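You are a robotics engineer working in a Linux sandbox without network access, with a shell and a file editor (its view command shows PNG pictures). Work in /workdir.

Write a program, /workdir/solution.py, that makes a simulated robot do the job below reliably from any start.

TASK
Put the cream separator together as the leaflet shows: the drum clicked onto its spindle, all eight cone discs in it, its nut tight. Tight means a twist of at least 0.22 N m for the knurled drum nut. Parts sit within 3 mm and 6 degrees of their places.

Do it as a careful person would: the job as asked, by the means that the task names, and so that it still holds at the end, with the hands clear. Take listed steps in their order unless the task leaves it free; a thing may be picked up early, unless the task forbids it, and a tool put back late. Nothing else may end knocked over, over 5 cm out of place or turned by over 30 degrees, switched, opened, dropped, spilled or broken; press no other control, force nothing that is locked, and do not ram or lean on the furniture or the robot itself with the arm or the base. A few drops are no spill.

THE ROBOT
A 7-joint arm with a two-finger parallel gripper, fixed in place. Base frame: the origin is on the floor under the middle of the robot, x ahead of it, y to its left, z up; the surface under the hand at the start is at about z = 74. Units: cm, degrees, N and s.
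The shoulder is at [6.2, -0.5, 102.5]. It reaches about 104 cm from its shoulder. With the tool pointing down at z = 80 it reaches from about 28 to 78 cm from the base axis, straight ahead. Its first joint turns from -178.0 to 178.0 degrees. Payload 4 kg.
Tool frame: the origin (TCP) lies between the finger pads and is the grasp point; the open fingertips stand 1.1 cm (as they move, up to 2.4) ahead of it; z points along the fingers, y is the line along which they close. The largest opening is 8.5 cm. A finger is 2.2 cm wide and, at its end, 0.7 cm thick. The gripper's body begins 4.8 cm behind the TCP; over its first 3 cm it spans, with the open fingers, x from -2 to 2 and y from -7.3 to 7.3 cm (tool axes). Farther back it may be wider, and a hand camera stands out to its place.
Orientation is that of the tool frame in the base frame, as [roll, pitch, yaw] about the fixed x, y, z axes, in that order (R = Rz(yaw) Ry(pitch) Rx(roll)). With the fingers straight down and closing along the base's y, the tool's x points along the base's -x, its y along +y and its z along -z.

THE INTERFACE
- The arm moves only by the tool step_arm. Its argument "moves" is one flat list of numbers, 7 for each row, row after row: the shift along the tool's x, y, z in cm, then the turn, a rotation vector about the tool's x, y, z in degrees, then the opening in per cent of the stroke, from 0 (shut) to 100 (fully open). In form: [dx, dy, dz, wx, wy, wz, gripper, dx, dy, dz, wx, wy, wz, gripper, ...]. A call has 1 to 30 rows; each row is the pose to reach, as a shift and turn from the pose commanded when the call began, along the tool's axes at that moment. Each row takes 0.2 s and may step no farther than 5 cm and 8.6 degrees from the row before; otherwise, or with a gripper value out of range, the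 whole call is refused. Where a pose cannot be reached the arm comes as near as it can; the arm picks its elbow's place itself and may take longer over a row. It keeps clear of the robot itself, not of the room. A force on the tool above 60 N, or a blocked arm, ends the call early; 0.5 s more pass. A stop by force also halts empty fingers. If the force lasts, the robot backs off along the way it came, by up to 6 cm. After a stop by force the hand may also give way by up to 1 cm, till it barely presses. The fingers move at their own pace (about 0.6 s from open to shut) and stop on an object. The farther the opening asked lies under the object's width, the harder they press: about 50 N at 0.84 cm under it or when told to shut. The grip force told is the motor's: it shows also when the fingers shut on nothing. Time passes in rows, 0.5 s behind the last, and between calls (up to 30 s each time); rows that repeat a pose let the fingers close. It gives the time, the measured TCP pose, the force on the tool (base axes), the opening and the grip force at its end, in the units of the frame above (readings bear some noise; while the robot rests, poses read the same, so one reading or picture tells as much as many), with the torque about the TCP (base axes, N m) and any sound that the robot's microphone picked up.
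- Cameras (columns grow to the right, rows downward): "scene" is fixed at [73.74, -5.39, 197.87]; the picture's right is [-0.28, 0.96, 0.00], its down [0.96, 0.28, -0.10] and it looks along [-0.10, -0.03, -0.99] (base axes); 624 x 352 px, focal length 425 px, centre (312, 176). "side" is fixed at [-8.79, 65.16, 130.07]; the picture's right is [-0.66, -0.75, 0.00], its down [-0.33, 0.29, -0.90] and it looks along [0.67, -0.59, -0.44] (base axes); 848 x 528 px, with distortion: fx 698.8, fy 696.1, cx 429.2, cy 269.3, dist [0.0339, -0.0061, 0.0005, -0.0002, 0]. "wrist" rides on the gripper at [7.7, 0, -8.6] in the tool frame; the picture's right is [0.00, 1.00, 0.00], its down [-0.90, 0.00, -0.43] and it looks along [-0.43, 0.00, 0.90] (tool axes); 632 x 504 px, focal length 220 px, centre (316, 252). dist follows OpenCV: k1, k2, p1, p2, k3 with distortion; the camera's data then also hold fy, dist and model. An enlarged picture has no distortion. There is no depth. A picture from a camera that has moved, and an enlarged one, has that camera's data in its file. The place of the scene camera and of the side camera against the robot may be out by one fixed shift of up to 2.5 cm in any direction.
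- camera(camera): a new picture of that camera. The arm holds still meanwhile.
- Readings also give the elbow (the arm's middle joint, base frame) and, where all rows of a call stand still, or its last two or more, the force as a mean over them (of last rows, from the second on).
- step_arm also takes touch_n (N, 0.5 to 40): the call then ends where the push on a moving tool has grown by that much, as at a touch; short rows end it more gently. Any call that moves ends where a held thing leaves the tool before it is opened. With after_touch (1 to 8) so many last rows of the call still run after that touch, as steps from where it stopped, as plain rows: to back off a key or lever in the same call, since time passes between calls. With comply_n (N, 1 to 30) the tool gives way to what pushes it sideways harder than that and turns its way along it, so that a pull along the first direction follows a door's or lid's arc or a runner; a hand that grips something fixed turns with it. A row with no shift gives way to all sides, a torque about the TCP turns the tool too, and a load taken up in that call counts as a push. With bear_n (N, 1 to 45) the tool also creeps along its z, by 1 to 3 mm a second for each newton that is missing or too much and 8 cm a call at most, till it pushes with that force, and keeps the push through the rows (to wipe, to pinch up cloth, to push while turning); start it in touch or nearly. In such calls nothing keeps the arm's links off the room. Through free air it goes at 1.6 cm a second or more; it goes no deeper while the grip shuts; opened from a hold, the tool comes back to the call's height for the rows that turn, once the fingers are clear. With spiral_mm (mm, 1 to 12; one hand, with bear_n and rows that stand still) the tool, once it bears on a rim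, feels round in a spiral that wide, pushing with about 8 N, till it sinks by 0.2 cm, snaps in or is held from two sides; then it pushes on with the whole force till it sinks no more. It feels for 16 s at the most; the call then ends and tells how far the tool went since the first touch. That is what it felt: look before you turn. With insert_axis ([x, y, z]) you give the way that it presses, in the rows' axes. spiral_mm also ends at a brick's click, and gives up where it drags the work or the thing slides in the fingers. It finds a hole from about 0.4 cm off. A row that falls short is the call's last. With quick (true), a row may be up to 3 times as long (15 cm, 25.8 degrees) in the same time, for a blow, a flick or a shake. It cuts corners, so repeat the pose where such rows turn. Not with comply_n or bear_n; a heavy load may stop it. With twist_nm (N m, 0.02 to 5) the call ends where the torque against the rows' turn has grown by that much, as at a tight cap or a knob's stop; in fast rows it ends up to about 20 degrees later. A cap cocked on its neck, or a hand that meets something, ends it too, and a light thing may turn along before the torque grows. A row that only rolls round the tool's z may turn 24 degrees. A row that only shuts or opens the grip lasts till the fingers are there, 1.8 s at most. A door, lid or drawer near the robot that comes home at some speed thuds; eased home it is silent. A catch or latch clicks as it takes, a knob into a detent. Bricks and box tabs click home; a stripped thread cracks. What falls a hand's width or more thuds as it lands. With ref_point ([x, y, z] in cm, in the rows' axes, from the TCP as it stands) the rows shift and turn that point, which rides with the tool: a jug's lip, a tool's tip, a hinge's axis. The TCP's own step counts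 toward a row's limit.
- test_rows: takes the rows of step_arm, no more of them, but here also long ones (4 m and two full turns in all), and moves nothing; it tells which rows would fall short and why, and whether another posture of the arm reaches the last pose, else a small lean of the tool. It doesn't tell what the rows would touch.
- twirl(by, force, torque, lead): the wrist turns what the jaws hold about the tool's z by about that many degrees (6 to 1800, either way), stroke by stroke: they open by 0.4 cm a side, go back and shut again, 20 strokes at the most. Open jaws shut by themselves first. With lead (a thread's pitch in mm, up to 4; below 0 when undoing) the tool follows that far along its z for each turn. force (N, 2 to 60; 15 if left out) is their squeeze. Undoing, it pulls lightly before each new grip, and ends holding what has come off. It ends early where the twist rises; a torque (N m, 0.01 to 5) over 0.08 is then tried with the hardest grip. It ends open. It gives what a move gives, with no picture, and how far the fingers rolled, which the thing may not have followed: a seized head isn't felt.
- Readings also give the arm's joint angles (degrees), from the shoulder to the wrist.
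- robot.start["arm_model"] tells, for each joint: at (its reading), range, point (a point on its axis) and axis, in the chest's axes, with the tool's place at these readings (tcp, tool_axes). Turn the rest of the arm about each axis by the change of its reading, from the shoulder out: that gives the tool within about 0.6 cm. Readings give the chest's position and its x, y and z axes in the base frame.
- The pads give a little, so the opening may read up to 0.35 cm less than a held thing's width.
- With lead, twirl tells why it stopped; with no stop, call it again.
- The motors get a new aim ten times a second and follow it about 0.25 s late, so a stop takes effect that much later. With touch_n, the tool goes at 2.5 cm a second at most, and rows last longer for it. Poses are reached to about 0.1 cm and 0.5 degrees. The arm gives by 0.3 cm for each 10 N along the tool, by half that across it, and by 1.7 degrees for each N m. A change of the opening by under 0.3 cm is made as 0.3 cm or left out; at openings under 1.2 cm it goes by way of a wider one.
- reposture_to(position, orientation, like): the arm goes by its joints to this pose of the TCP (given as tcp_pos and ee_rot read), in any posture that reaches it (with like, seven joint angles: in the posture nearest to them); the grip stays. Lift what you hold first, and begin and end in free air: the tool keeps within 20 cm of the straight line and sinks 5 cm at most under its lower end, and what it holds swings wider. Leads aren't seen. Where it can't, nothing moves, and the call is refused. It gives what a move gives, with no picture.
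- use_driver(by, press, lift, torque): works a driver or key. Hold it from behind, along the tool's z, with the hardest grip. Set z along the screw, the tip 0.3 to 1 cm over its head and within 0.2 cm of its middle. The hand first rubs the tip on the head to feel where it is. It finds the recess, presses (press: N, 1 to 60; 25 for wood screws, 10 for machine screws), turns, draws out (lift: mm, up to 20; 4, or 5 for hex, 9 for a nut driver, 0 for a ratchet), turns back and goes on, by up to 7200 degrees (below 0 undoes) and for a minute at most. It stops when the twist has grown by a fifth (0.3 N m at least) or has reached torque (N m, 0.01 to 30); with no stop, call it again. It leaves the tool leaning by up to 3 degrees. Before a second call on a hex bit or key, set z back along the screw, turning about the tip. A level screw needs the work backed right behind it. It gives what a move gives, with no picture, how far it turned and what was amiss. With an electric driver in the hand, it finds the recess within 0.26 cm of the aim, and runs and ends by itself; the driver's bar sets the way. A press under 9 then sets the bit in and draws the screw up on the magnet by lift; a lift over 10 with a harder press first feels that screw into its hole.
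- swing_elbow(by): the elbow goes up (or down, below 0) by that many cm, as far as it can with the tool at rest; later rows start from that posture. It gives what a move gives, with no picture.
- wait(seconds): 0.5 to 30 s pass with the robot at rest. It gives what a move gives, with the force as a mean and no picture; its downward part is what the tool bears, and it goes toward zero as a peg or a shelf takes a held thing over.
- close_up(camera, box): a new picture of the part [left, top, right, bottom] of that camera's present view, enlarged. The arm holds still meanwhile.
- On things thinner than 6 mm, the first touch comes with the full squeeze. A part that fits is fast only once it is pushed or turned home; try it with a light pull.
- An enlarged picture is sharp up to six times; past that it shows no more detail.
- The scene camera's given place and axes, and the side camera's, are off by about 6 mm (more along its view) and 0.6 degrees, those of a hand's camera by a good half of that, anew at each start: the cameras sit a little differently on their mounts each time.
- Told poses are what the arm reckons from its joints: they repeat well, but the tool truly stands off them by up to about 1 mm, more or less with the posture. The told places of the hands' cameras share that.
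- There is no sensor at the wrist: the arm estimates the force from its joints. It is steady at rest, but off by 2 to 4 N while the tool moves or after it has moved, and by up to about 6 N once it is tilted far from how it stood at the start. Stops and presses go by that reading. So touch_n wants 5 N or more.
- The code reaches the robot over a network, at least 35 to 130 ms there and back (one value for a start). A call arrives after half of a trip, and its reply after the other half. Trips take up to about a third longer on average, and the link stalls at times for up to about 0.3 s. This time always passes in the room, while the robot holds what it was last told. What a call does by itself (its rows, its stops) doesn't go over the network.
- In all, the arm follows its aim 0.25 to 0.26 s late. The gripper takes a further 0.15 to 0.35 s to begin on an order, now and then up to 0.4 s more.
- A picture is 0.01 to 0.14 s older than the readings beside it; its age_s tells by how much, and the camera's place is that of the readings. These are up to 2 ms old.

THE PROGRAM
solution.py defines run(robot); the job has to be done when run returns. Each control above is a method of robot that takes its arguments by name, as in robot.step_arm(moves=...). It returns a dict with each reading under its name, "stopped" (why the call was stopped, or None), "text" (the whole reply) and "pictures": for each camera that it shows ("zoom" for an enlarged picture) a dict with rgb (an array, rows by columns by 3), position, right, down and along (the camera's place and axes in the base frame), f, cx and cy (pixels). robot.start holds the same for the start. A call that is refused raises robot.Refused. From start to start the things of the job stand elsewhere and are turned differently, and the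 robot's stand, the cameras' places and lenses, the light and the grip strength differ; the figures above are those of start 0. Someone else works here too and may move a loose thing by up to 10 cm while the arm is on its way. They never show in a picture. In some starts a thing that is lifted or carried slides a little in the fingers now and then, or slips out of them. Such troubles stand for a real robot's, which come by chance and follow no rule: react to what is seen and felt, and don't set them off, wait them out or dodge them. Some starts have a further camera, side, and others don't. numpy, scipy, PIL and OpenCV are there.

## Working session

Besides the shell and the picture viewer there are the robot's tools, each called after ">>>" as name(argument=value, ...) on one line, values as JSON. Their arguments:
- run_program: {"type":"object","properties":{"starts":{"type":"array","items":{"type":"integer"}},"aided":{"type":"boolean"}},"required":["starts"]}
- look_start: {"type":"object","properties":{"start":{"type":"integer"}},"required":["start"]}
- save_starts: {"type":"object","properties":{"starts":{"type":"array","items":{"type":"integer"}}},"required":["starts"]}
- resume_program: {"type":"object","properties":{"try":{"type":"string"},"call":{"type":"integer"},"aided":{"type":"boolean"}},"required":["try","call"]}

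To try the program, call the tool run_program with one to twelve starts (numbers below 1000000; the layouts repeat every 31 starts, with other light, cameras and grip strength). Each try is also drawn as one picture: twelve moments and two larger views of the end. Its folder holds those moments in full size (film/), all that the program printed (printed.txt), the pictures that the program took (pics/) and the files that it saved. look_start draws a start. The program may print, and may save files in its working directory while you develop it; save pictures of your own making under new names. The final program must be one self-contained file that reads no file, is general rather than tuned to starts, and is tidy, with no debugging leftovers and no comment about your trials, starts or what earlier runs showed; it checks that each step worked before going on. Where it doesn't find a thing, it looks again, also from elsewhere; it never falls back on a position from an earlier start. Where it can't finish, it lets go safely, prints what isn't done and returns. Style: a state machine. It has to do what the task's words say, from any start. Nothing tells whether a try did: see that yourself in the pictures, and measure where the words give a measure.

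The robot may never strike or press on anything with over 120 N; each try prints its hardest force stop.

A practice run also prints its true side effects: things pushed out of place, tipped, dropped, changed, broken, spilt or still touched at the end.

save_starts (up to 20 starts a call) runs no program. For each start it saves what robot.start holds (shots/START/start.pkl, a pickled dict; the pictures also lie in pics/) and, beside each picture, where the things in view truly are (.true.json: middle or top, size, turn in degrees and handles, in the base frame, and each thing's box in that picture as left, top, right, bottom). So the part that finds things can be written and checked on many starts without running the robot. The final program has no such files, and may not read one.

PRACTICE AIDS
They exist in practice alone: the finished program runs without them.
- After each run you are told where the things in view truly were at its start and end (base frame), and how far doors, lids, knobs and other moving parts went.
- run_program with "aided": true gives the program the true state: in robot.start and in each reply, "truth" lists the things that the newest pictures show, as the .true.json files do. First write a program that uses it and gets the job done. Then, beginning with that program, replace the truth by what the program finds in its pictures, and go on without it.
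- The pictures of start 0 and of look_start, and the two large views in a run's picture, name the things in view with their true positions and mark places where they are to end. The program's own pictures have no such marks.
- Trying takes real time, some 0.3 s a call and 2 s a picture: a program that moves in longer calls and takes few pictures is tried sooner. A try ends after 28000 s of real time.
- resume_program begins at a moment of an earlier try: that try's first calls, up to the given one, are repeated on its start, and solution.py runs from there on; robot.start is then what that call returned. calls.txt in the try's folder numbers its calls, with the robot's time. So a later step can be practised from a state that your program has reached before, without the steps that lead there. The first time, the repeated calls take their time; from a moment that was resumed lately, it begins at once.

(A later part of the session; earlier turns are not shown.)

>>> run_program(starts=[115,116,117,118,119,120,121,122,123,95,101])

```text
start 115: the program ran to its end; ended at 1649 s after 758 calls; force stops 0; side effects: none; picture: runs/033_start115/film.png
truly, at the start (base frame, cm): rubber ring middle [53.4, 42.9, 76.0], turned -90.0 degrees; cone disc middle [36.4, 53.4, 77.1], turned -90.0 degrees; cone disc middle [36.4, 44.9, 77.1], turned -90.0 degrees; cone disc middle [36.4, 36.4, 77.1], turned -90.0 degrees; cone disc middle [36.4, 27.9, 77.1], turned -90.0 degrees; cone disc middle [44.9, 53.4, 77.1], turned -90.0 degrees; cone disc middle [44.9, 44.9, 77.1], turned -90.0 degrees; cone disc middle [44.9, 36.4, 77.1], turned -90.0 degrees; cone disc middle [44.9, 27.9, 77.1], turned -90.0 degrees; necked disc middle [53.4, 53.4, 77.8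], turned -90.0 degrees; drum hood middle [34.8, 12.4, 78.4], turned 86.0 degrees; milk spout middle [64.4, 3.9, 78.2], turned 13.0 degrees; cream spout middle [70.7, -17.9, 75.8], turned -65.0 degrees; float chamber middle [39.7, -21.9, 75.9], turned -93.0 degrees; float middle [64.9, 50.1, 75.1], turned 124.0 degrees; milk tank middle [52.6, -42.5, 78.2], turned 170.0 degrees
truly, at the end (base frame, cm): rubber ring middle [48.4, 12.2, 82.8], turned -55.0 degrees; cone disc middle [48.4, 12.2, 88.4], turned -136.0 degrees; cone disc middle [48.4, 12.2, 87.2], turned -136.0 degrees; cone disc middle [48.4, 12.2, 86.0], turned -121.0 degrees; cone disc middle [48.4, 12.2, 84.8], turned -120.0 degrees; cone disc middle [48.4, 12.2, 87.8], turned -136.0 degrees; cone disc middle [48.4, 12.2, 86.5], turned -178.0 degrees; cone disc middle [48.4, 12.2, 85.4], turned -120.0 degrees; cone disc middle [48.4, 12.2, 84.1], turned -104.0 degrees; necked disc middle [48.4, 12.2, 89.8], turned -120.0 degrees; drum hood middle [48.4, 12.2, 87.4], turned 72.0 degrees; milk spout middle [47.5, 13.9, 87.7], turned -151.0 degrees; cream spout middle [47.4, 10.6, 92.9], turned -34.0 degrees; float chamber middle [48.5, 12.2, 95.8], turned -33.0 degrees; float middle [48.5, 12.3, 95.3], turned 94.0 degrees; milk tank middle [48.5, 12.3, 101.1], turned -129.0 degrees
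carry: the arm was stopped: stopped in row 6: the held thing left the tool; the commanded pose is now the measured one
carry: the arm was stopped: stopped in row 11: the held thing left the tool; the commanded pose is now the measured one
set: the arm was stopped: stopped in row 1: the held thing left the tool; the commanded pose is now the measured one

start 116: the program ran to its end; ended at 1394 s after 624 calls; force stops 0; side effects: none; picture: runs/033_start116/film.png
truly, at the start (base frame, cm): rubber ring middle [68.4, 27.9, 76.0], turned -90.0 degrees; cone disc middle [51.4, 38.4, 77.1], turned -90.0 degrees; cone disc middle [51.4, 29.9, 77.1], turned -90.0 degrees; cone disc middle [51.4, 21.4, 77.1], turned -90.0 degrees; cone disc middle [51.4, 12.9, 77.1], turned -90.0 degrees; cone disc middle [59.9, 38.4, 77.1], turned -90.0 degrees; cone disc middle [59.9, 29.9, 77.1], turned -90.0 degrees; cone disc middle [59.9, 21.4, 77.1], turned -90.0 degrees; cone disc middle [59.9, 12.9, 77.1], turned -90.0 degrees; necked disc middle [68.4, 38.4, 77.8], turned -90.0 degrees; drum hood middle [48.0, -19.5, 78.4], turned -50.0 degrees; milk spout middle [78.9, -7.8, 78.2], turned -29.0 degrees; cream spout middle [83.5, -29.1, 75.8], turned 90.0 degrees; float chamber middle [50.9, -40.1, 75.9], turned -82.0 degrees; float middle [78.6, 35.1, 75.1], turned 122.0 degrees; milk tank middle [53.4, -57.9, 78.2], turned -89.0 degrees
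truly, at the end (base frame, cm): rubber ring middle [63.4, -2.9, 82.8], turned -175.0 degrees; cone disc middle [63.4, -2.8, 88.4], turned -134.0 degrees; cone disc middle [63.4, -2.8, 87.1], turned -117.0 degrees; cone disc middle [63.4, -2.8, 85.9], turned -113.0 degrees; cone disc middle [63.4, -2.8, 84.7], turned -106.0 degrees; cone disc middle [63.4, -2.8, 87.7], turned -118.0 degrees; cone disc middle [63.4, -2.8, 86.5], turned -117.0 degrees; cone disc middle [63.4, -2.8, 85.3], turned -107.0 degrees; cone disc middle [63.4, -2.8, 84.1], turned -106.0 degrees; necked disc middle [63.4, -2.8, 89.8], turned -120.0 degrees; drum hood middle [63.4, -2.8, 87.4], turned -19.0 degrees; milk spout middle [62.4, -1.2, 87.7], turned -150.0 degrees; cream spout middle [62.4, -4.6, 92.9], turned -29.0 degrees; float chamber middle [63.4, -2.9, 95.8], turned -52.0 degrees; float middle [63.4, -2.9, 95.3], turned 92.0 degrees; milk tank middle [63.4, -2.9, 101.1], turned -15.0 degrees
approach: the milk spout is not where it should be
carry: a place is out of reach

start 117: the program ran to its end; ended at 1359 s after 640 calls; force stops 0; side effects: none; picture: runs/033_start117/film.png
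truly, at the start (base frame, cm): rubber ring middle [68.4, 42.5, 76.0], turned -83.0 degrees; cone disc middle [50.2, 50.9, 77.1], turned -83.0 degrees; cone disc middle [51.3, 42.4, 77.1], turned -83.0 degrees; cone disc middle [52.3, 34.0, 77.1], turned -83.0 degrees; cone disc middle [53.4, 25.6, 77.1], turned -83.0 degrees; cone disc middle [58.7, 51.9, 77.1], turned -83.0 degrees; cone disc middle [59.7, 43.5, 77.1], turned -83.0 degrees; cone disc middle [60.8, 35.1, 77.1], turned -83.0 degrees; cone disc middle [61.8, 26.6, 77.1], turned -83.0 degrees; necked disc middle [67.1, 53.0, 77.8], turned -83.0 degrees; drum hood middle [49.5, -5.5, 78.4], turned 166.0 degrees; milk spout middle [77.2, 1.2, 78.2], turned 104.0 degrees; cream spout middle [66.3, -21.7, 75.8], turned -122.0 degrees; float chamber middle [36.5, -28.8, 75.9], turned 29.0 degrees; float middle [60.9, 5.0, 75.1], turned -140.0 degrees; milk tank middle [57.4, -43.5, 78.2], turned 0.0 degrees
truly, at the end (base frame, cm): rubber ring middle [53.5, 12.2, 82.8], turned 94.0 degrees; cone disc middle [53.4, 12.2, 87.8], turned -127.0 degrees; cone disc middle [53.4, 12.2, 86.6], turned -114.0 degrees; cone disc middle [53.4, 12.2, 85.4], turned -112.0 degrees; cone disc middle [53.4, 12.2, 84.1], turned -127.0 degrees; cone disc middle [53.4, 12.2, 88.4], turned -113.0 degrees; cone disc middle [53.4, 12.2, 87.2], turned -114.0 degrees; cone disc middle [53.4, 12.2, 86.0], turned -114.0 degrees; cone disc middle [53.4, 12.2, 84.7], turned -98.0 degrees; necked disc middle [53.4, 12.2, 89.8], turned -112.0 degrees; drum hood middle [53.4, 12.3, 87.4], turned -179.0 degrees; milk spout middle [52.4, 13.9, 87.7], turned -150.0 degrees; cream spout middle [52.4, 10.6, 92.9], turned -30.0 degrees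; float chamber middle [53.4, 12.2, 95.8], turned 89.0 degrees; float middle [53.4, 12.2, 95.3], turned -94.0 degrees; milk tank middle [53.4, 12.2, 101.1], turned 62.0 degrees
grasp: the arm was stopped: stopped in row 5: the held thing left the tool; the commanded pose is now the measured one

start 118: the program ran to its end; ended at 1203 s after 553 calls; force stops 0; side effects: none; picture: runs/033_start118/film.png
truly, at the start (base frame, cm): rubber ring middle [68.4, 27.9, 76.0], turned -90.0 degrees; cone disc middle [51.4, 38.4, 77.1], turned -90.0 degrees; cone disc middle [51.4, 29.9, 77.1], turned -90.0 degrees; cone disc middle [51.4, 21.4, 77.1], turned -90.0 degrees; cone disc middle [51.4, 12.9, 77.1], turned -90.0 degrees; cone disc middle [59.9, 38.4, 77.1], turned -90.0 degrees; cone disc middle [59.9, 29.9, 77.1], turned -90.0 degrees; cone disc middle [59.9, 21.4, 77.1], turned -90.0 degrees; cone disc middle [59.9, 12.9, 77.1], turned -90.0 degrees; necked disc middle [68.4, 38.4, 77.8], turned -90.0 degrees; drum hood middle [58.6, -21.7, 78.4], turned -64.0 degrees; milk spout middle [83.0, -7.2, 78.2], turned 50.0 degrees; cream spout middle [86.3, -34.8, 75.8], turned 58.0 degrees; float chamber middle [55.2, -37.3, 75.9], turned -96.0 degrees; float middle [76.6, 9.8, 75.1], turned 116.0 degrees; milk tank middle [64.6, -56.4, 78.2], turned -97.0 degrees
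truly, at the end (base frame, cm): rubber ring middle [63.4, -2.9, 82.8], turned -176.0 degrees; cone disc middle [63.4, -2.8, 88.4], turned -135.0 degrees; cone disc middle [63.4, -2.8, 87.1], turned -120.0 degrees; cone disc middle [63.4, -2.8, 86.0], turned -123.0 degrees; cone disc middle [63.4, -2.8, 84.7], turned -111.0 degrees; cone disc middle [63.4, -2.8, 87.8], turned -120.0 degrees; cone disc middle [63.4, -2.8, 86.6], turned -123.0 degrees; cone disc middle [63.4, -2.8, 85.3], turned -108.0 degrees; cone disc middle [63.4, -2.8, 84.1], turned -111.0 degrees; necked disc middle [63.4, -2.8, 89.8], turned -121.0 degrees; drum hood middle [63.4, -2.8, 87.4], turned -50.0 degrees; milk spout middle [62.5, -1.1, 87.7], turned -151.0 degrees; cream spout middle [62.5, -4.5, 92.9], turned -28.0 degrees; float chamber middle [63.4, -2.7, 95.8], turned -70.0 degrees; float middle [63.3, -2.6, 95.3], turned 101.0 degrees; milk tank middle [63.4, -2.8, 101.1], turned -96.0 degrees
approach: the drum hood is not where it should be

start 119: the program ran to its end; ended at 1172 s after 537 calls; force stops 0; side effects: none; picture: runs/033_start119/film.png
truly, at the start (base frame, cm): rubber ring middle [59.4, 27.2, 76.0], turned -86.0 degrees; cone disc middle [41.7, 36.6, 77.1], turned -86.0 degrees; cone disc middle [42.3, 28.1, 77.1], turned -86.0 degrees; cone disc middle [42.9, 19.6, 77.1], turned -86.0 degrees; cone disc middle [43.5, 11.1, 77.1], turned -86.0 degrees; cone disc middle [50.2, 37.2, 77.1], turned -86.0 degrees; cone disc middle [50.8, 28.7, 77.1], turned -86.0 degrees; cone disc middle [51.4, 20.2, 77.1], turned -86.0 degrees; cone disc middle [52.0, 11.7, 77.1], turned -86.0 degrees; necked disc middle [58.7, 37.8, 77.8],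 turned -86.0 degrees; drum hood middle [40.4, -20.9, 78.4], turned 101.0 degrees; milk spout middle [60.8, -17.1, 78.2], turned 90.0 degrees; cream spout middle [65.2, -35.7, 75.8], turned 71.0 degrees; float chamber middle [41.3, -37.9, 75.9], turned 0.0 degrees; float middle [53.6, 50.8, 75.1], turned -96.0 degrees; milk tank middle [50.4, -56.8, 78.2], turned -91.0 degrees
truly, at the end (base frame, cm): rubber ring middle [53.4, -2.8, 82.8], turned -82.0 degrees; cone disc middle [53.4, -2.8, 88.4], turned -145.0 degrees; cone disc middle [53.4, -2.8, 87.1], turned -130.0 degrees; cone disc middle [53.4, -2.8, 86.0], turned -125.0 degrees; cone disc middle [53.4, -2.8, 84.7], turned -115.0 degrees; cone disc middle [53.4, -2.8, 87.7], turned -130.0 degrees; cone disc middle [53.4, -2.8, 86.5], turned -130.0 degrees; cone disc middle [53.4, -2.8, 85.3], turned -113.0 degrees; cone disc middle [53.4, -2.8, 84.1], turned -85.0 degrees; necked disc middle [53.4, -2.8, 89.8], turned -130.0 degrees; drum hood middle [53.5, -2.8, 87.4], turned 116.0 degrees; milk spout middle [52.5, -1.1, 87.7], turned -149.0 degrees; cream spout middle [52.5, -4.5, 92.9], turned -30.0 degrees; float chamber middle [53.5, -2.8, 95.8], turned 46.0 degrees; float middle [53.5, -2.8, 95.3], turned -157.0 degrees; milk tank middle [53.4, -2.8, 101.1], turned -2.0 degrees

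start 120: the program ran to its end; ended at 1273 s after 602 calls; force stops 0; side effects: none; picture: runs/033_start120/film.png
truly, at the start (base frame, cm): rubber ring middle [60.8, 33.5, 76.0], turned -98.0 degrees; cone disc middle [45.4, 46.2, 77.1], turned -98.0 degrees; cone disc middle [44.3, 37.8, 77.1], turned -98.0 degrees; cone disc middle [43.1, 29.4, 77.1], turned -98.0 degrees; cone disc middle [42.0, 20.9, 77.1], turned -98.0 degrees; cone disc middle [53.8, 45.1, 77.1], turned -98.0 degrees; cone disc middle [52.7, 36.6, 77.1], turned -98.0 degrees; cone disc middle [51.6, 28.2, 77.1], turned -98.0 degrees; cone disc middle [50.4, 19.8, 77.1], turned -98.0 degrees; necked disc middle [62.2, 43.9, 77.8], turned -98.0 degrees; drum hood middle [43.9, -13.5, 78.4], turned 59.0 degrees; milk spout middle [70.2, -8.1, 78.2], turned 167.0 degrees; cream spout middle [72.6, -32.2, 75.8], turned 92.0 degrees; float chamber middle [39.7, -32.0, 75.9], turned -82.0 degrees; float middle [61.9, 8.0, 75.1], turned 168.0 degrees; milk tank middle [47.7, -50.9, 78.2], turned -88.0 degrees
truly, at the end (base frame, cm): rubber ring middle [53.5, 2.2, 82.8], turned -76.0 degrees; cone disc middle [53.4, 2.2, 88.4], turned -142.0 degrees; cone disc middle [53.4, 2.2, 87.2], turned -127.0 degrees; cone disc middle [53.4, 2.2, 86.0], turned -129.0 degrees; cone disc middle [53.4, 2.2, 84.8], turned -128.0 degrees; cone disc middle [53.4, 2.2, 87.7], turned -127.0 degrees; cone disc middle [53.4, 2.2, 86.6], turned -129.0 degrees; cone disc middle [53.4, 2.2, 85.4], turned -128.0 degrees; cone disc middle [53.4, 2.2, 84.1], turned -112.0 degrees; necked disc middle [53.4, 2.2, 89.8], turned -128.0 degrees; drum hood middle [53.4, 2.2, 87.4], turned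 56.0 degrees; milk spout middle [52.5, 3.9, 87.7], turned -150.0 degrees; cream spout middle [52.4, 0.5, 92.9], turned -31.0 degrees; float chamber middle [53.4, 2.2, 95.8], turned -39.0 degrees; float middle [53.3, 2.2, 95.3], turned 138.0 degrees; milk tank middle [53.4, 2.2, 101.1], turned -40.0 degrees
grasp: the arm was stopped: stopped in row 5: the held thing left the tool; the commanded pose is now the measured one

start 121: the program ran to its end; ended at 1178 s after 558 calls; force stops 0; side effects: none; picture: runs/033_start121/film.png
truly, at the start (base frame, cm): rubber ring middle [59.0, 32.6, 76.0], turned -82.0 degrees; cone disc middle [40.7, 40.8, 77.1], turned -82.0 degrees; cone disc middle [41.9, 32.4, 77.1], turned -82.0 degrees; cone disc middle [43.0, 23.9, 77.1], turned -82.0 degrees; cone disc middle [44.2, 15.5, 77.1], turned -82.0 degrees; cone disc middle [49.1, 41.9, 77.1], turned -82.0 degrees; cone disc middle [50.3, 33.5, 77.1], turned -82.0 degrees; cone disc middle [51.4, 25.1, 77.1], turned -82.0 degrees; cone disc middle [52.6, 16.7, 77.1], turned -82.0 degrees; necked disc middle [57.6, 43.1, 77.8], turned -82.0 degrees; drum hood middle [40.9, -21.1, 78.4], turned -179.0 degrees; milk spout middle [69.2, -9.6, 78.2], turned 172.0 degrees; cream spout middle [68.1, -32.3, 75.8], turned 87.0 degrees; float chamber middle [42.6, -36.1, 75.9], turned -84.0 degrees; float middle [73.7, 8.8, 75.1], turned 151.0 degrees; milk tank middle [61.7, -55.1, 78.2], turned 166.0 degrees
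truly, at the end (base frame, cm): rubber ring middle [53.4, 2.2, 82.8], turned -79.0 degrees; cone disc middle [53.4, 2.2, 88.4], turned -127.0 degrees; cone disc middle [53.4, 2.2, 87.2], turned -112.0 degrees; cone disc middle [53.4, 2.2, 86.0], turned -115.0 degrees; cone disc middle [53.4, 2.2, 84.8], turned -97.0 degrees; cone disc middle [53.4, 2.2, 87.8], turned -112.0 degrees; cone disc middle [53.4, 2.2, 86.6], turned -112.0 degrees; cone disc middle [53.4, 2.2, 85.4], turned -97.0 degrees; cone disc middle [53.4, 2.2, 84.1], turned -112.0 degrees; necked disc middle [53.4, 2.2, 89.8], turned -113.0 degrees; drum hood middle [53.4, 2.2, 87.4], turned -134.0 degrees; milk spout middle [52.4, 3.9, 87.7], turned -150.0 degrees; cream spout middle [52.4, 0.5, 92.9], turned -30.0 degrees; float chamber middle [53.4, 2.2, 95.8], turned -40.0 degrees; float middle [53.4, 2.2, 95.3], turned 75.0 degrees; milk tank middle [53.4, 2.1, 101.1], turned -121.0 degrees

start 122: the program ran to its end; ended at 1539 s after 683 calls; force stops 0; side effects: none; picture: runs/033_start122/film.png
truly, at the start (base frame, cm): rubber ring middle [61.4, 18.4, 76.0], turned -105.0 degrees; cone disc middle [47.8, 33.1, 77.1], turned -105.0 degrees; cone disc middle [45.5, 24.9, 77.1], turned -105.0 degrees; cone disc middle [43.3, 16.7, 77.1], turned -105.0 degrees; cone disc middle [41.1, 8.5, 77.1], turned -105.0 degrees; cone disc middle [56.0, 30.8, 77.1], turned -105.0 degrees; cone disc middle [53.7, 22.6, 77.1], turned -105.0 degrees; cone disc middle [51.5, 14.4, 77.1], turned -105.0 degrees; cone disc middle [49.3, 6.2, 77.1], turned -105.0 degrees; necked disc middle [64.2, 28.6, 77.8], turned -105.0 degrees; drum hood middle [39.7, -34.7, 78.4],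 turned -114.0 degrees; milk spout middle [59.8, -19.3, 78.2], turned 149.0 degrees; cream spout middle [63.9, -42.7, 75.8], turned 78.0 degrees; float chamber middle [32.6, -51.6, 75.9], turned 101.0 degrees; float middle [62.1, 10.0, 75.9], turned 179.0 degrees; milk tank middle [52.9, -63.1, 78.2], turned -88.0 degrees
truly, at the end (base frame, cm): rubber ring middle [48.5, -7.8, 82.8], turned -89.0 degrees; cone disc middle [48.4, -7.8, 88.4], turned 101.0 degrees; cone disc middle [48.4, -7.8, 87.1], turned -146.0 degrees; cone disc middle [48.4, -7.8, 86.0], turned -146.0 degrees; cone disc middle [48.4, -7.8, 84.7], turned -131.0 degrees; cone disc middle [48.4, -7.8, 87.7], turned -148.0 degrees; cone disc middle [48.4, -7.8, 86.5], turned -146.0 degrees; cone disc middle [48.4, -7.8, 85.3], turned -135.0 degrees; cone disc middle [48.4, -7.8, 84.1], turned -157.0 degrees; necked disc middle [48.4, -7.8, 89.8], turned -149.0 degrees; drum hood middle [48.4, -7.7, 87.4], turned -86.0 degrees; milk spout middle [47.5, -6.1, 87.7], turned -151.0 degrees; cream spout middle [47.4, -9.5, 92.9], turned -31.0 degrees; float chamber middle [48.4, -7.8, 95.8], turned 162.0 degrees; float middle [48.5, -7.8, 95.3], turned 149.0 degrees; milk tank middle [48.4, -7.9, 101.1], turned -13.0 degrees
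carry: the arm was stopped: stopped in row 15: the held thing left the tool; the commanded pose is now the measured one
carry: the arm was stopped: stopped in row 13: the held thing left the tool; the commanded pose is now the measured one
grasp: the arm was stopped: stopped in row 5: the held thing left the tool; the commanded pose is now the measured one
approach: the drum hood is not where it should be

start 123: the program ran to its end; ended at 1245 s after 628 calls; force stops 0; side effects: none; picture: runs/033_start123/film.png
truly, at the start (base frame, cm): rubber ring middle [66.3, 48.1, 76.0], turned -84.0 degrees; cone disc middle [48.2, 56.7, 77.1], turned -84.0 degrees; cone disc middle [49.2, 48.3, 77.1], turned -84.0 degrees; cone disc middle [50.1, 39.8, 77.1], turned -84.0 degrees; cone disc middle [51.0, 31.4, 77.1], turned -84.0 degrees; cone disc middle [56.7, 57.7, 77.1], turned -84.0 degrees; cone disc middle [57.6, 49.2, 77.1], turned -84.0 degrees; cone disc middle [58.6, 40.8, 77.1], turned -84.0 degrees; cone disc middle [59.5, 32.3, 77.1], turned -84.0 degrees; necked disc middle [65.1, 58.6, 77.8], turned -84.0 degrees; drum hood middle [52.8, -5.5, 78.4], turned -63.0 degrees; milk spout middle [69.2, -2.4, 78.2], turned 156.0 degrees; cream spout middle [67.3, -22.5, 75.8], turned -94.0 degrees; float chamber middle [46.7, -23.7, 75.9], turned -96.0 degrees; float middle [39.3, 48.9, 75.1], turned 10.0 degrees; milk tank middle [57.0, -42.9, 78.2], turned -11.0 degrees
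truly, at the end (base frame, cm): rubber ring middle [58.3, 12.2, 82.8], turned -176.0 degrees; cone disc middle [58.4, 12.2, 88.4], turned -125.0 degrees; cone disc middle [58.4, 12.2, 87.2], turned -125.0 degrees; cone disc middle [58.4, 12.2, 85.9], turned -108.0 degrees; cone disc middle [58.4, 12.2, 84.7], turned -113.0 degrees; cone disc middle [58.4, 12.2, 87.8], turned -125.0 degrees; cone disc middle [58.4, 12.2, 86.5], turned -116.0 degrees; cone disc middle [58.4, 12.2, 85.3], turned -113.0 degrees; cone disc middle [58.4, 12.2, 84.1], turned -113.0 degrees; necked disc middle [58.4, 12.2, 89.7], turned -126.0 degrees; drum hood middle [58.3, 12.2, 87.4], turned -48.0 degrees; milk spout middle [57.4, 13.9, 87.7], turned -151.0 degrees; cream spout middle [57.4, 10.5, 92.9], turned -30.0 degrees; float chamber middle [58.4, 12.2, 95.8], turned -51.0 degrees; float middle [58.3, 12.2, 95.3], turned -35.0 degrees; milk tank middle [58.3, 12.2, 101.1], turned 35.0 degrees
approach: the float chamber is not where it should be

start 95: the program ran to its end; ended at 1193 s after 563 calls; force stops 0; side effects: none; picture: runs/033_start95/film.png
truly, at the start (base frame, cm): rubber ring middle [64.5, 28.0, 76.0], turned -86.0 degrees; cone disc middle [46.7, 37.2, 77.1], turned -86.0 degrees; cone disc middle [47.4, 28.7, 77.1], turned -86.0 degrees; cone disc middle [48.0, 20.3, 77.1], turned -86.0 degrees; cone disc middle [48.7, 11.8, 77.1], turned -86.0 degrees; cone disc middle [55.2, 37.9, 77.1], turned -86.0 degrees; cone disc middle [55.8, 29.4, 77.1], turned -86.0 degrees; cone disc middle [56.5, 20.9, 77.1], turned -86.0 degrees; cone disc middle [57.1, 12.4, 77.1], turned -86.0 degrees; necked disc middle [63.7, 38.5, 77.8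], turned -86.0 degrees; drum hood middle [51.5, -25.6, 78.4], turned -105.0 degrees; milk spout middle [68.3, -20.5, 78.2], turned -89.0 degrees; cream spout middle [80.9, -37.4, 75.8], turned 80.0 degrees; float chamber middle [53.2, -39.3, 75.9], turned -90.0 degrees; float middle [76.0, 17.4, 75.1], turned -18.0 degrees; milk tank middle [60.3, -56.6, 78.2], turned -95.0 degrees
truly, at the end (base frame, cm): rubber ring middle [63.4, -2.9, 82.8], turned 171.0 degrees; cone disc middle [63.4, -2.9, 88.4], turned -149.0 degrees; cone disc middle [63.4, -2.8, 87.1], turned -140.0 degrees; cone disc middle [63.4, -2.8, 85.9], turned -113.0 degrees; cone disc middle [63.4, -2.9, 84.7], turned -114.0 degrees; cone disc middle [63.4, -2.8, 87.7], turned -135.0 degrees; cone disc middle [63.4, -2.8, 86.5], turned -136.0 degrees; cone disc middle [63.4, -2.8, 85.3], turned -114.0 degrees; cone disc middle [63.4, -2.8, 84.1], turned -175.0 degrees; necked disc middle [63.4, -2.8, 89.8], turned -134.0 degrees; drum hood middle [63.4, -2.8, 87.4], turned -90.0 degrees; milk spout middle [62.4, -1.1, 87.7], turned -149.0 degrees; cream spout middle [62.5, -4.5, 92.9], turned -29.0 degrees; float chamber middle [63.5, -2.8, 95.8], turned -45.0 degrees; float middle [63.5, -2.9, 95.3], turned -48.0 degrees; milk tank middle [63.5, -2.7, 101.1], turned -77.0 degrees

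start 101: the program ran to its end; ended at 1149 s after 534 calls; force stops 0; side effects: none; picture: runs/033_start101/film.png
truly, at the start (base frame, cm): rubber ring middle [58.5, 31.5, 76.0], turned -84.0 degrees; cone disc middle [40.5, 40.2, 77.1], turned -84.0 degrees; cone disc middle [41.4, 31.7, 77.1], turned -84.0 degrees; cone disc middle [42.3, 23.3, 77.1], turned -84.0 degrees; cone disc middle [43.2, 14.8, 77.1], turned -84.0 degrees; cone disc middle [48.9, 41.1, 77.1], turned -84.0 degrees; cone disc middle [49.8, 32.6, 77.1], turned -84.0 degrees; cone disc middle [50.7, 24.2, 77.1], turned -84.0 degrees; cone disc middle [51.7, 15.7, 77.1], turned -84.0 degrees; necked disc middle [57.4, 42.0, 77.8], turned -84.0 degrees; drum hood middle [49.2, -17.7, 78.4], turned -105.0 degrees; milk spout middle [77.0, -3.8, 78.2], turned 23.0 degrees; cream spout middle [68.6, -26.9, 75.8], turned -134.0 degrees; float chamber middle [44.1, -31.8, 75.9], turned -80.0 degrees; float middle [71.5, 15.8, 75.1], turned 8.0 degrees; milk tank middle [49.1, -50.8, 78.2], turned -91.0 degrees
truly, at the end (base frame, cm): rubber ring middle [58.4, 2.1, 82.8], turned -157.0 degrees; cone disc middle [58.4, 2.2, 88.4], turned -129.0 degrees; cone disc middle [58.4, 2.2, 87.1], turned -116.0 degrees; cone disc middle [58.4, 2.2, 85.9], turned -120.0 degrees; cone disc middle [58.4, 2.2, 84.7], turned -97.0 degrees; cone disc middle [58.4, 2.2, 87.7], turned -116.0 degrees; cone disc middle [58.4, 2.2, 86.5], turned -119.0 degrees; cone disc middle [58.4, 2.2, 85.3], turned -99.0 degrees; cone disc middle [58.4, 2.2, 84.1], turned -97.0 degrees; necked disc middle [58.4, 2.2, 89.8], turned -113.0 degrees; drum hood middle [58.4, 2.2, 87.4], turned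 -74.0 degrees; milk spout middle [57.5, 4.0, 87.7], turned -153.0 degrees; cream spout middle [57.4, 0.5, 92.9], turned -30.0 degrees; float chamber middle [58.4, 2.2, 95.8], turned -37.0 degrees; float middle [58.4, 2.1, 95.3], turned 8.0 degrees; milk tank middle [58.4, 2.1, 101.1], turned -29.0 degrees
grasp: the arm was stopped: stopped in row 5: the held thing left the tool; the commanded pose is now the measured one
```

```bash
cd /workdir && python sm.py '033*' | sed 's/\[-0.11 0. 0. \]; //g; s/the arm was stopped: stopped in row//g' | cut -c1-600; grep -c BUG runs/033_*/log.txt | grep -v ":0"; for s in 95 101 115 116 117 118 119 120 121 122 123; do echo $s $(grep "fit plug" runs/033_start$s/log.txt | tail -1 | sed 's/.*sup/sup/; s/p\[.*rel/rel/; s/moved.*tilt/tilt/') $(grep "fit milk tank" runs/033_start$s/log.txt | tail -1 | sed 's/.*rel/rel/; s/moved.*tilt/tilt/'); done
```

```text
033_start95 stop(drum base); heard snap; catch(cone); stop(drum nut); tight; tight
033_start101 heard snap; tight; tight; !grasp:  5: the held thing lef @(c387) i105
033_start115 stop(drum base); heard thud | stopp; !carry:  6: the held thing lef @(c67) i23; stop(drum base); stop(drum base); stop(drum base); heard snap; !carry:  11: the held thing le @(c318) i97; stop(cone disc); catch(necked); tight; tight; stop(float); !set:  1: the held thing left  @(c662) i190
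033_start116 stop(drum base); heard snap; tight; tight; !approach: the milk spout is not where it should be @(c377) i103; !carry: a place is out of reach @(c458) i129; stop(float)
033_start117 stop(drum base); !grasp:  5: the held thing lef @(c58) i22; stop(drum base); heard snap; catch(cone); catch(cone); catch(cone); catch(cone); catch(cone); catch(cone); tight; tight; stop(float)
033_start118 stop(drum base); heard snap; !approach: the drum hood is not where it should be @(c293) i88; tight; tight
033_start119 stop(drum base); heard snap; catch(cone); tight; tight
033_start120 stop(drum base); heard snap; catch(cone); catch(cone); [0.11 0. 0. ]; catch(cone); !grasp:  5: the held thing lef @(c323) i91; tight; tight; stop(float)
033_start121 stop(drum base); heard snap; tight; tight; stop(float)
033_start122 stop(drum base); !carry:  15: the held thing le @(c44) i17; stop(drum base); heard snap; !carry:  13: the held thing le @(c300) i89; catch(cone); catch(cone); catch(cone); !grasp:  5: the held thing lef @(c398) i121; !approach: the drum hood is not where it should be @(c425) i132; tight; tight
033_start123 stop(drum base); heard snap; catch(cone); catch(cone); [0.11 0. 0. ]; [0.11 0. 0. ]; [0.11 0. 0. ]; catch(cone); catch(cone); [0.11 0. 0. ]; catch(cone); catch(cone); [0.11 0. 0. ]; [0.11 0. 0. ]; catch(necked); catch(necked); stop(drum nut); tight; tight; !approach: the float chamber is not where it should be @(c507) i135
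95 sup 0.99 q0.66 n102 rel[ 0.12 0.02 23.08] tilt 0.7 rel[ 0.08 0.03 22.86] tilt 0.2
101 sup 0.97 q0.66 n104 rel[ 0. -0.06 23.1 ] tilt 0.2 rel[-0. 0.01 22.82] tilt 0.1
115 sup 0.99 q0.69 n100 rel[ 0.11 0.11 23.18] tilt 0.8 rel[ 0.1 0.05 22.95] tilt 0.1
116 sup 0.98 q0.65 n101 rel[ 0.06 -0.03 23.13] tilt 0.5 rel[-0.02 0. 22.89] tilt 0.0
117 sup 0.99 q0.70 n100 rel[ 0.06 0.03 23.14] tilt 0.3 rel[ 0.01 0.05 22.95] tilt 0.2
118 sup 0.98 q0.69 n106 rel[ 0.06 0.05 23.12] tilt 0.3 rel[-0.03 0.04 22.87] tilt 0.1
119 sup 0.98 q0.70 n101 rel[ 0.06 -0.06 23.11] tilt 0.3 rel[-0.03 0.01 22.91] tilt 0.1
120 sup 0.98 q0.70 n101 rel[ 0.03 -0.02 23.19] tilt 0.3 rel[-0.04 0.01 22.88] tilt 0.1
121 sup 0.97 q0.69 n105 rel[ 0.1 -0. 23.27] tilt 0.5 rel[ 0.06 -0.04 22.91] tilt 0.1
122 sup 0.98 q0.68 n99 rel[ 0.07 -0.06 23.09] tilt 0.4 rel[-0.06 -0.01 22.86] tilt 0.1
123 sup 0.98 q0.69 n107 rel[-0.01 0.03 23.25] tilt 0.7 rel[ 0.03 0.04 22.95] tilt 0.1
```

```bash
cd /workdir && grep -B16 -A12 "PRINT carry: a place" runs/033_start116/log.txt | cut -c1-230
```

```text
  c447 t1055 step_3 {'touch_n': 12} p[ 78.17 -24.04   9.89] e[ 0.01 -0.06 -0.02] 0.1 F[-1  1  0] w2.20/0 q[-29  72 -29  26  16  74  49] 
  fit cream spout i[127] sup 0.98 q0.75 n194 p[ 81.52 -29.24   0.09] rel[ 18.18 -26.32  -0.03] moved[-0.02 -0.04  0.09] tilt 0.2
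  c449 t1057 step_2 {'touch_n': 12} p[ 78.14 -24.02   6.42] e[-0.   -0.01  0.01] 0.1 F[ 0  0 -1] w2.20/0 q[-30  73 -29  30  16  70  49] 
  fit cream spout i[127, 128] sup 0.98 q0.74 n382 p[ 81.52 -29.24   0.1 ] rel[ 18.18 -26.32  -0.02] moved[ 0.   -0.01  0.1 ] tilt 0.2
  fit cream spout i[128] sup 0.95 q0.67 n188 p[ 81.54 -29.27   0.05] rel[ 18.2  -26.35  -0.07] moved[ 0.01 -0.03  0.05] tilt 0.3
GRASP cream spout (c450)
  c451 t1059 step_1  p[ 78.13 -23.96   6.04] e[-0.01  0.05 -0.07] 0.1 F[ 0  0 -1] w2.20/0 q[-30  73 -29  30  16  69  49] 
  c452 t1061 step_6 {'touch_n': 9} p[ 78.14 -24.     3.97] e[-0.    0.01  0.06] 0.1 F[-1  0 -1] w2.20/0 q[-30  75 -29  31  16  67  49] 
  c453 t1061 step_1  p[ 78.15 -23.99   4.  ] e[0.01 0.02 0.09] 0.1 F[-1  0 -1] w2.20/0 q[-30  75 -29  31  16  67  49] 
  c454 t1062 step_1  p[ 78.13 -23.99   3.88] e[-0.01  0.03  0.02] 0.2 F[-1  0  0] w2.20/0 q[-30  75 -29  31  16  67  49] 
  c455 t1064 step_2  p[ 78.18 -24.07   4.  ] e[ 0.04 -0.06  0.14] 0.5 F[-1  0  2] w1.12/40 q[-30  75 -28  30  16  67  49] mean force: [-0.97, 0.1, 0.3]
  c456 t1066 step_6  p[ 78.15 -23.99   9.86] e[ 0.01  0.02 -0.05] 0.5 F[-1  0 -2] w1.08/40 q[-28  72 -28  24  15  76  49] 
  fit cream spout i[129] sup 0.98 q0.70 n163 p[ 81.25 -28.91   5.33] rel[ 17.91 -25.99   5.21] moved[-0.21  0.22 -0.44] tilt 7.6
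  SLID q 0.19 -> 0.70 [-0.24 -0.08  0.4 ]
  held [-0.2  -0.39  0.54] 7.4
CARRY cream spout (c458)
PRINT carry: a place is out of reach
RECOVER cream spout (c458)
  c459 t1074 step_24  p[ 48.9  -14.91   9.35] e[ 0.09 -0.03  0.06] 0.3 F[0 0 0] w1.08/40 q[-52  37 -34 111  14  29  44] 
  c460 t1078 step_21 {'touch_n': 6.5} p[ 48.89 -14.96   4.93] e[-0.01 -0.05  0.19] 0.7 F[0 0 2] w1.08/40 q[-49  41 -30 114  17  21  42] 
  c461 t1080 step_2  p[ 48.89 -14.98   4.83] e[-0.01 -0.05  0.03] 0.6 F[0 0 0] w2.28/0 q[-50  42 -30 113  16  22  43] mean force: [0.04, -0.04, 0.46]
  c462 t1090 step_17 {'touch_n': 15} p[ 48.98 -14.99  30.01] e[ 0.09 -0.01  0.01] 0.1 F[ 0 -1  0] w2.28/0 q[-61  21 -46  91   3  64  48] 
SURVEY cream spout (c462)
  c463 t1094 repos  p[ 48.05 -42.01  41.02] F[-1  0  0] w2.28/0 q[-50  35   0  39 -10  97  48] 
  c464 t1095 step_1  p[ 48.05 -42.01  41.02] e[ 0.05 -0.01  0.02] 0.2 F[-1  0  0] w0.00/33 q[-50  35   0  39 -10  97  48] 
  c466 t1097 step_5  p[ 48.   -21.06  41.07] e[ 0.   -0.06  0.07] 0.2 F[0 0 0] w0.00/32 q[-34  13  -3  74  -6  82  31] 
  c468 t1099 step_5  p[48.    0.03 41.04] e[0.   0.03 0.04] 0.2 F[-1  1 -1] w0.00/32 q[-12   6 -14  83   2  79  -2] 
  c470 t1101 step_5  p[48.03 21.02 41.01] e[0.03 0.02 0.01] 0.3 F[-1  0 -1] w0.00/32 q[ 14  15 -24  73  14  83 -37] 
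  c472 t1102 step_5  p[47.94 41.94 41.09] e[-0.06 -0.06  0.09] 0.3 F[0 0 0] w0.00/32 q[ 42  37 -24  38  26 100 -55] 
```

```bash
cd /workdir && ls && cat build.sh && wc -l src/*.py && diff -r src src_v25 && echo same
```

```text
__pycache__
build.sh
cal0.npy
dev.py
drumax.npy
e1.py
e2.py
e3.py
e4.py
ed.py
ends.py
exp.py
lg.sh
lod.py
lodged_fits2.pkl
lodged_fits3.pkl
m1.py
m2.py
m3.py
m4.py
m5.py
m6.py
meas.py
mkexp.py
mont.py
pics
rl.py
runs
sab.sh
scenes
scn.py
shots
show.py
sm.py
sm2.py
solution.py
solution_keep.py
src
src_ctx2
src_v19
src_v20
src_v21
src_v22
src_v23
src_v24
src_v25
st.py
start0
t1.py
t10.py
t11.py
t12.py
t13.py
t14.py
t15.py
t16.py
t17.py
t18.py
t19.py
t2.py
t20.py
t21.py
t22.py
t23.py
t24.py
t25.py
t26.py
t27.py
t28.py
t29.py
t3.py
t30.py
t31.py
t32.py
t33.py
t34.py
t35.py
t36.py
t37.py
t38.py
t39.py
t4.py
t40.py
t41.py
t42.py
t43.py
t44.py
t45.py
t46.py
t47.py
t48.py
t49.py
t5.py
t50.py
t51.py
t6.py
t7.py
t8.py
t9.py
unused.py
v
#!/bin/bash
# ./build.sh [final]
cd /workdir
if [ "$1" = final ]; then cat src/p[1-9]*.py > solution.py; else cat src/p[1-9]*.py src/z_debug.py > solution.py; fi
python3 -m py_compile solution.py && wc -l solution.py
    47 src/dev0.py
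    28 src/dev1.py
   430 src/p1_shapes.py
   378 src/p2_vision.py
   353 src/p3_survey.py
   174 src/p4_arm.py
   243 src/p5_plan.py
   514 src/p6_job.py
   216 src/z_debug.py
  2383 total
same
```

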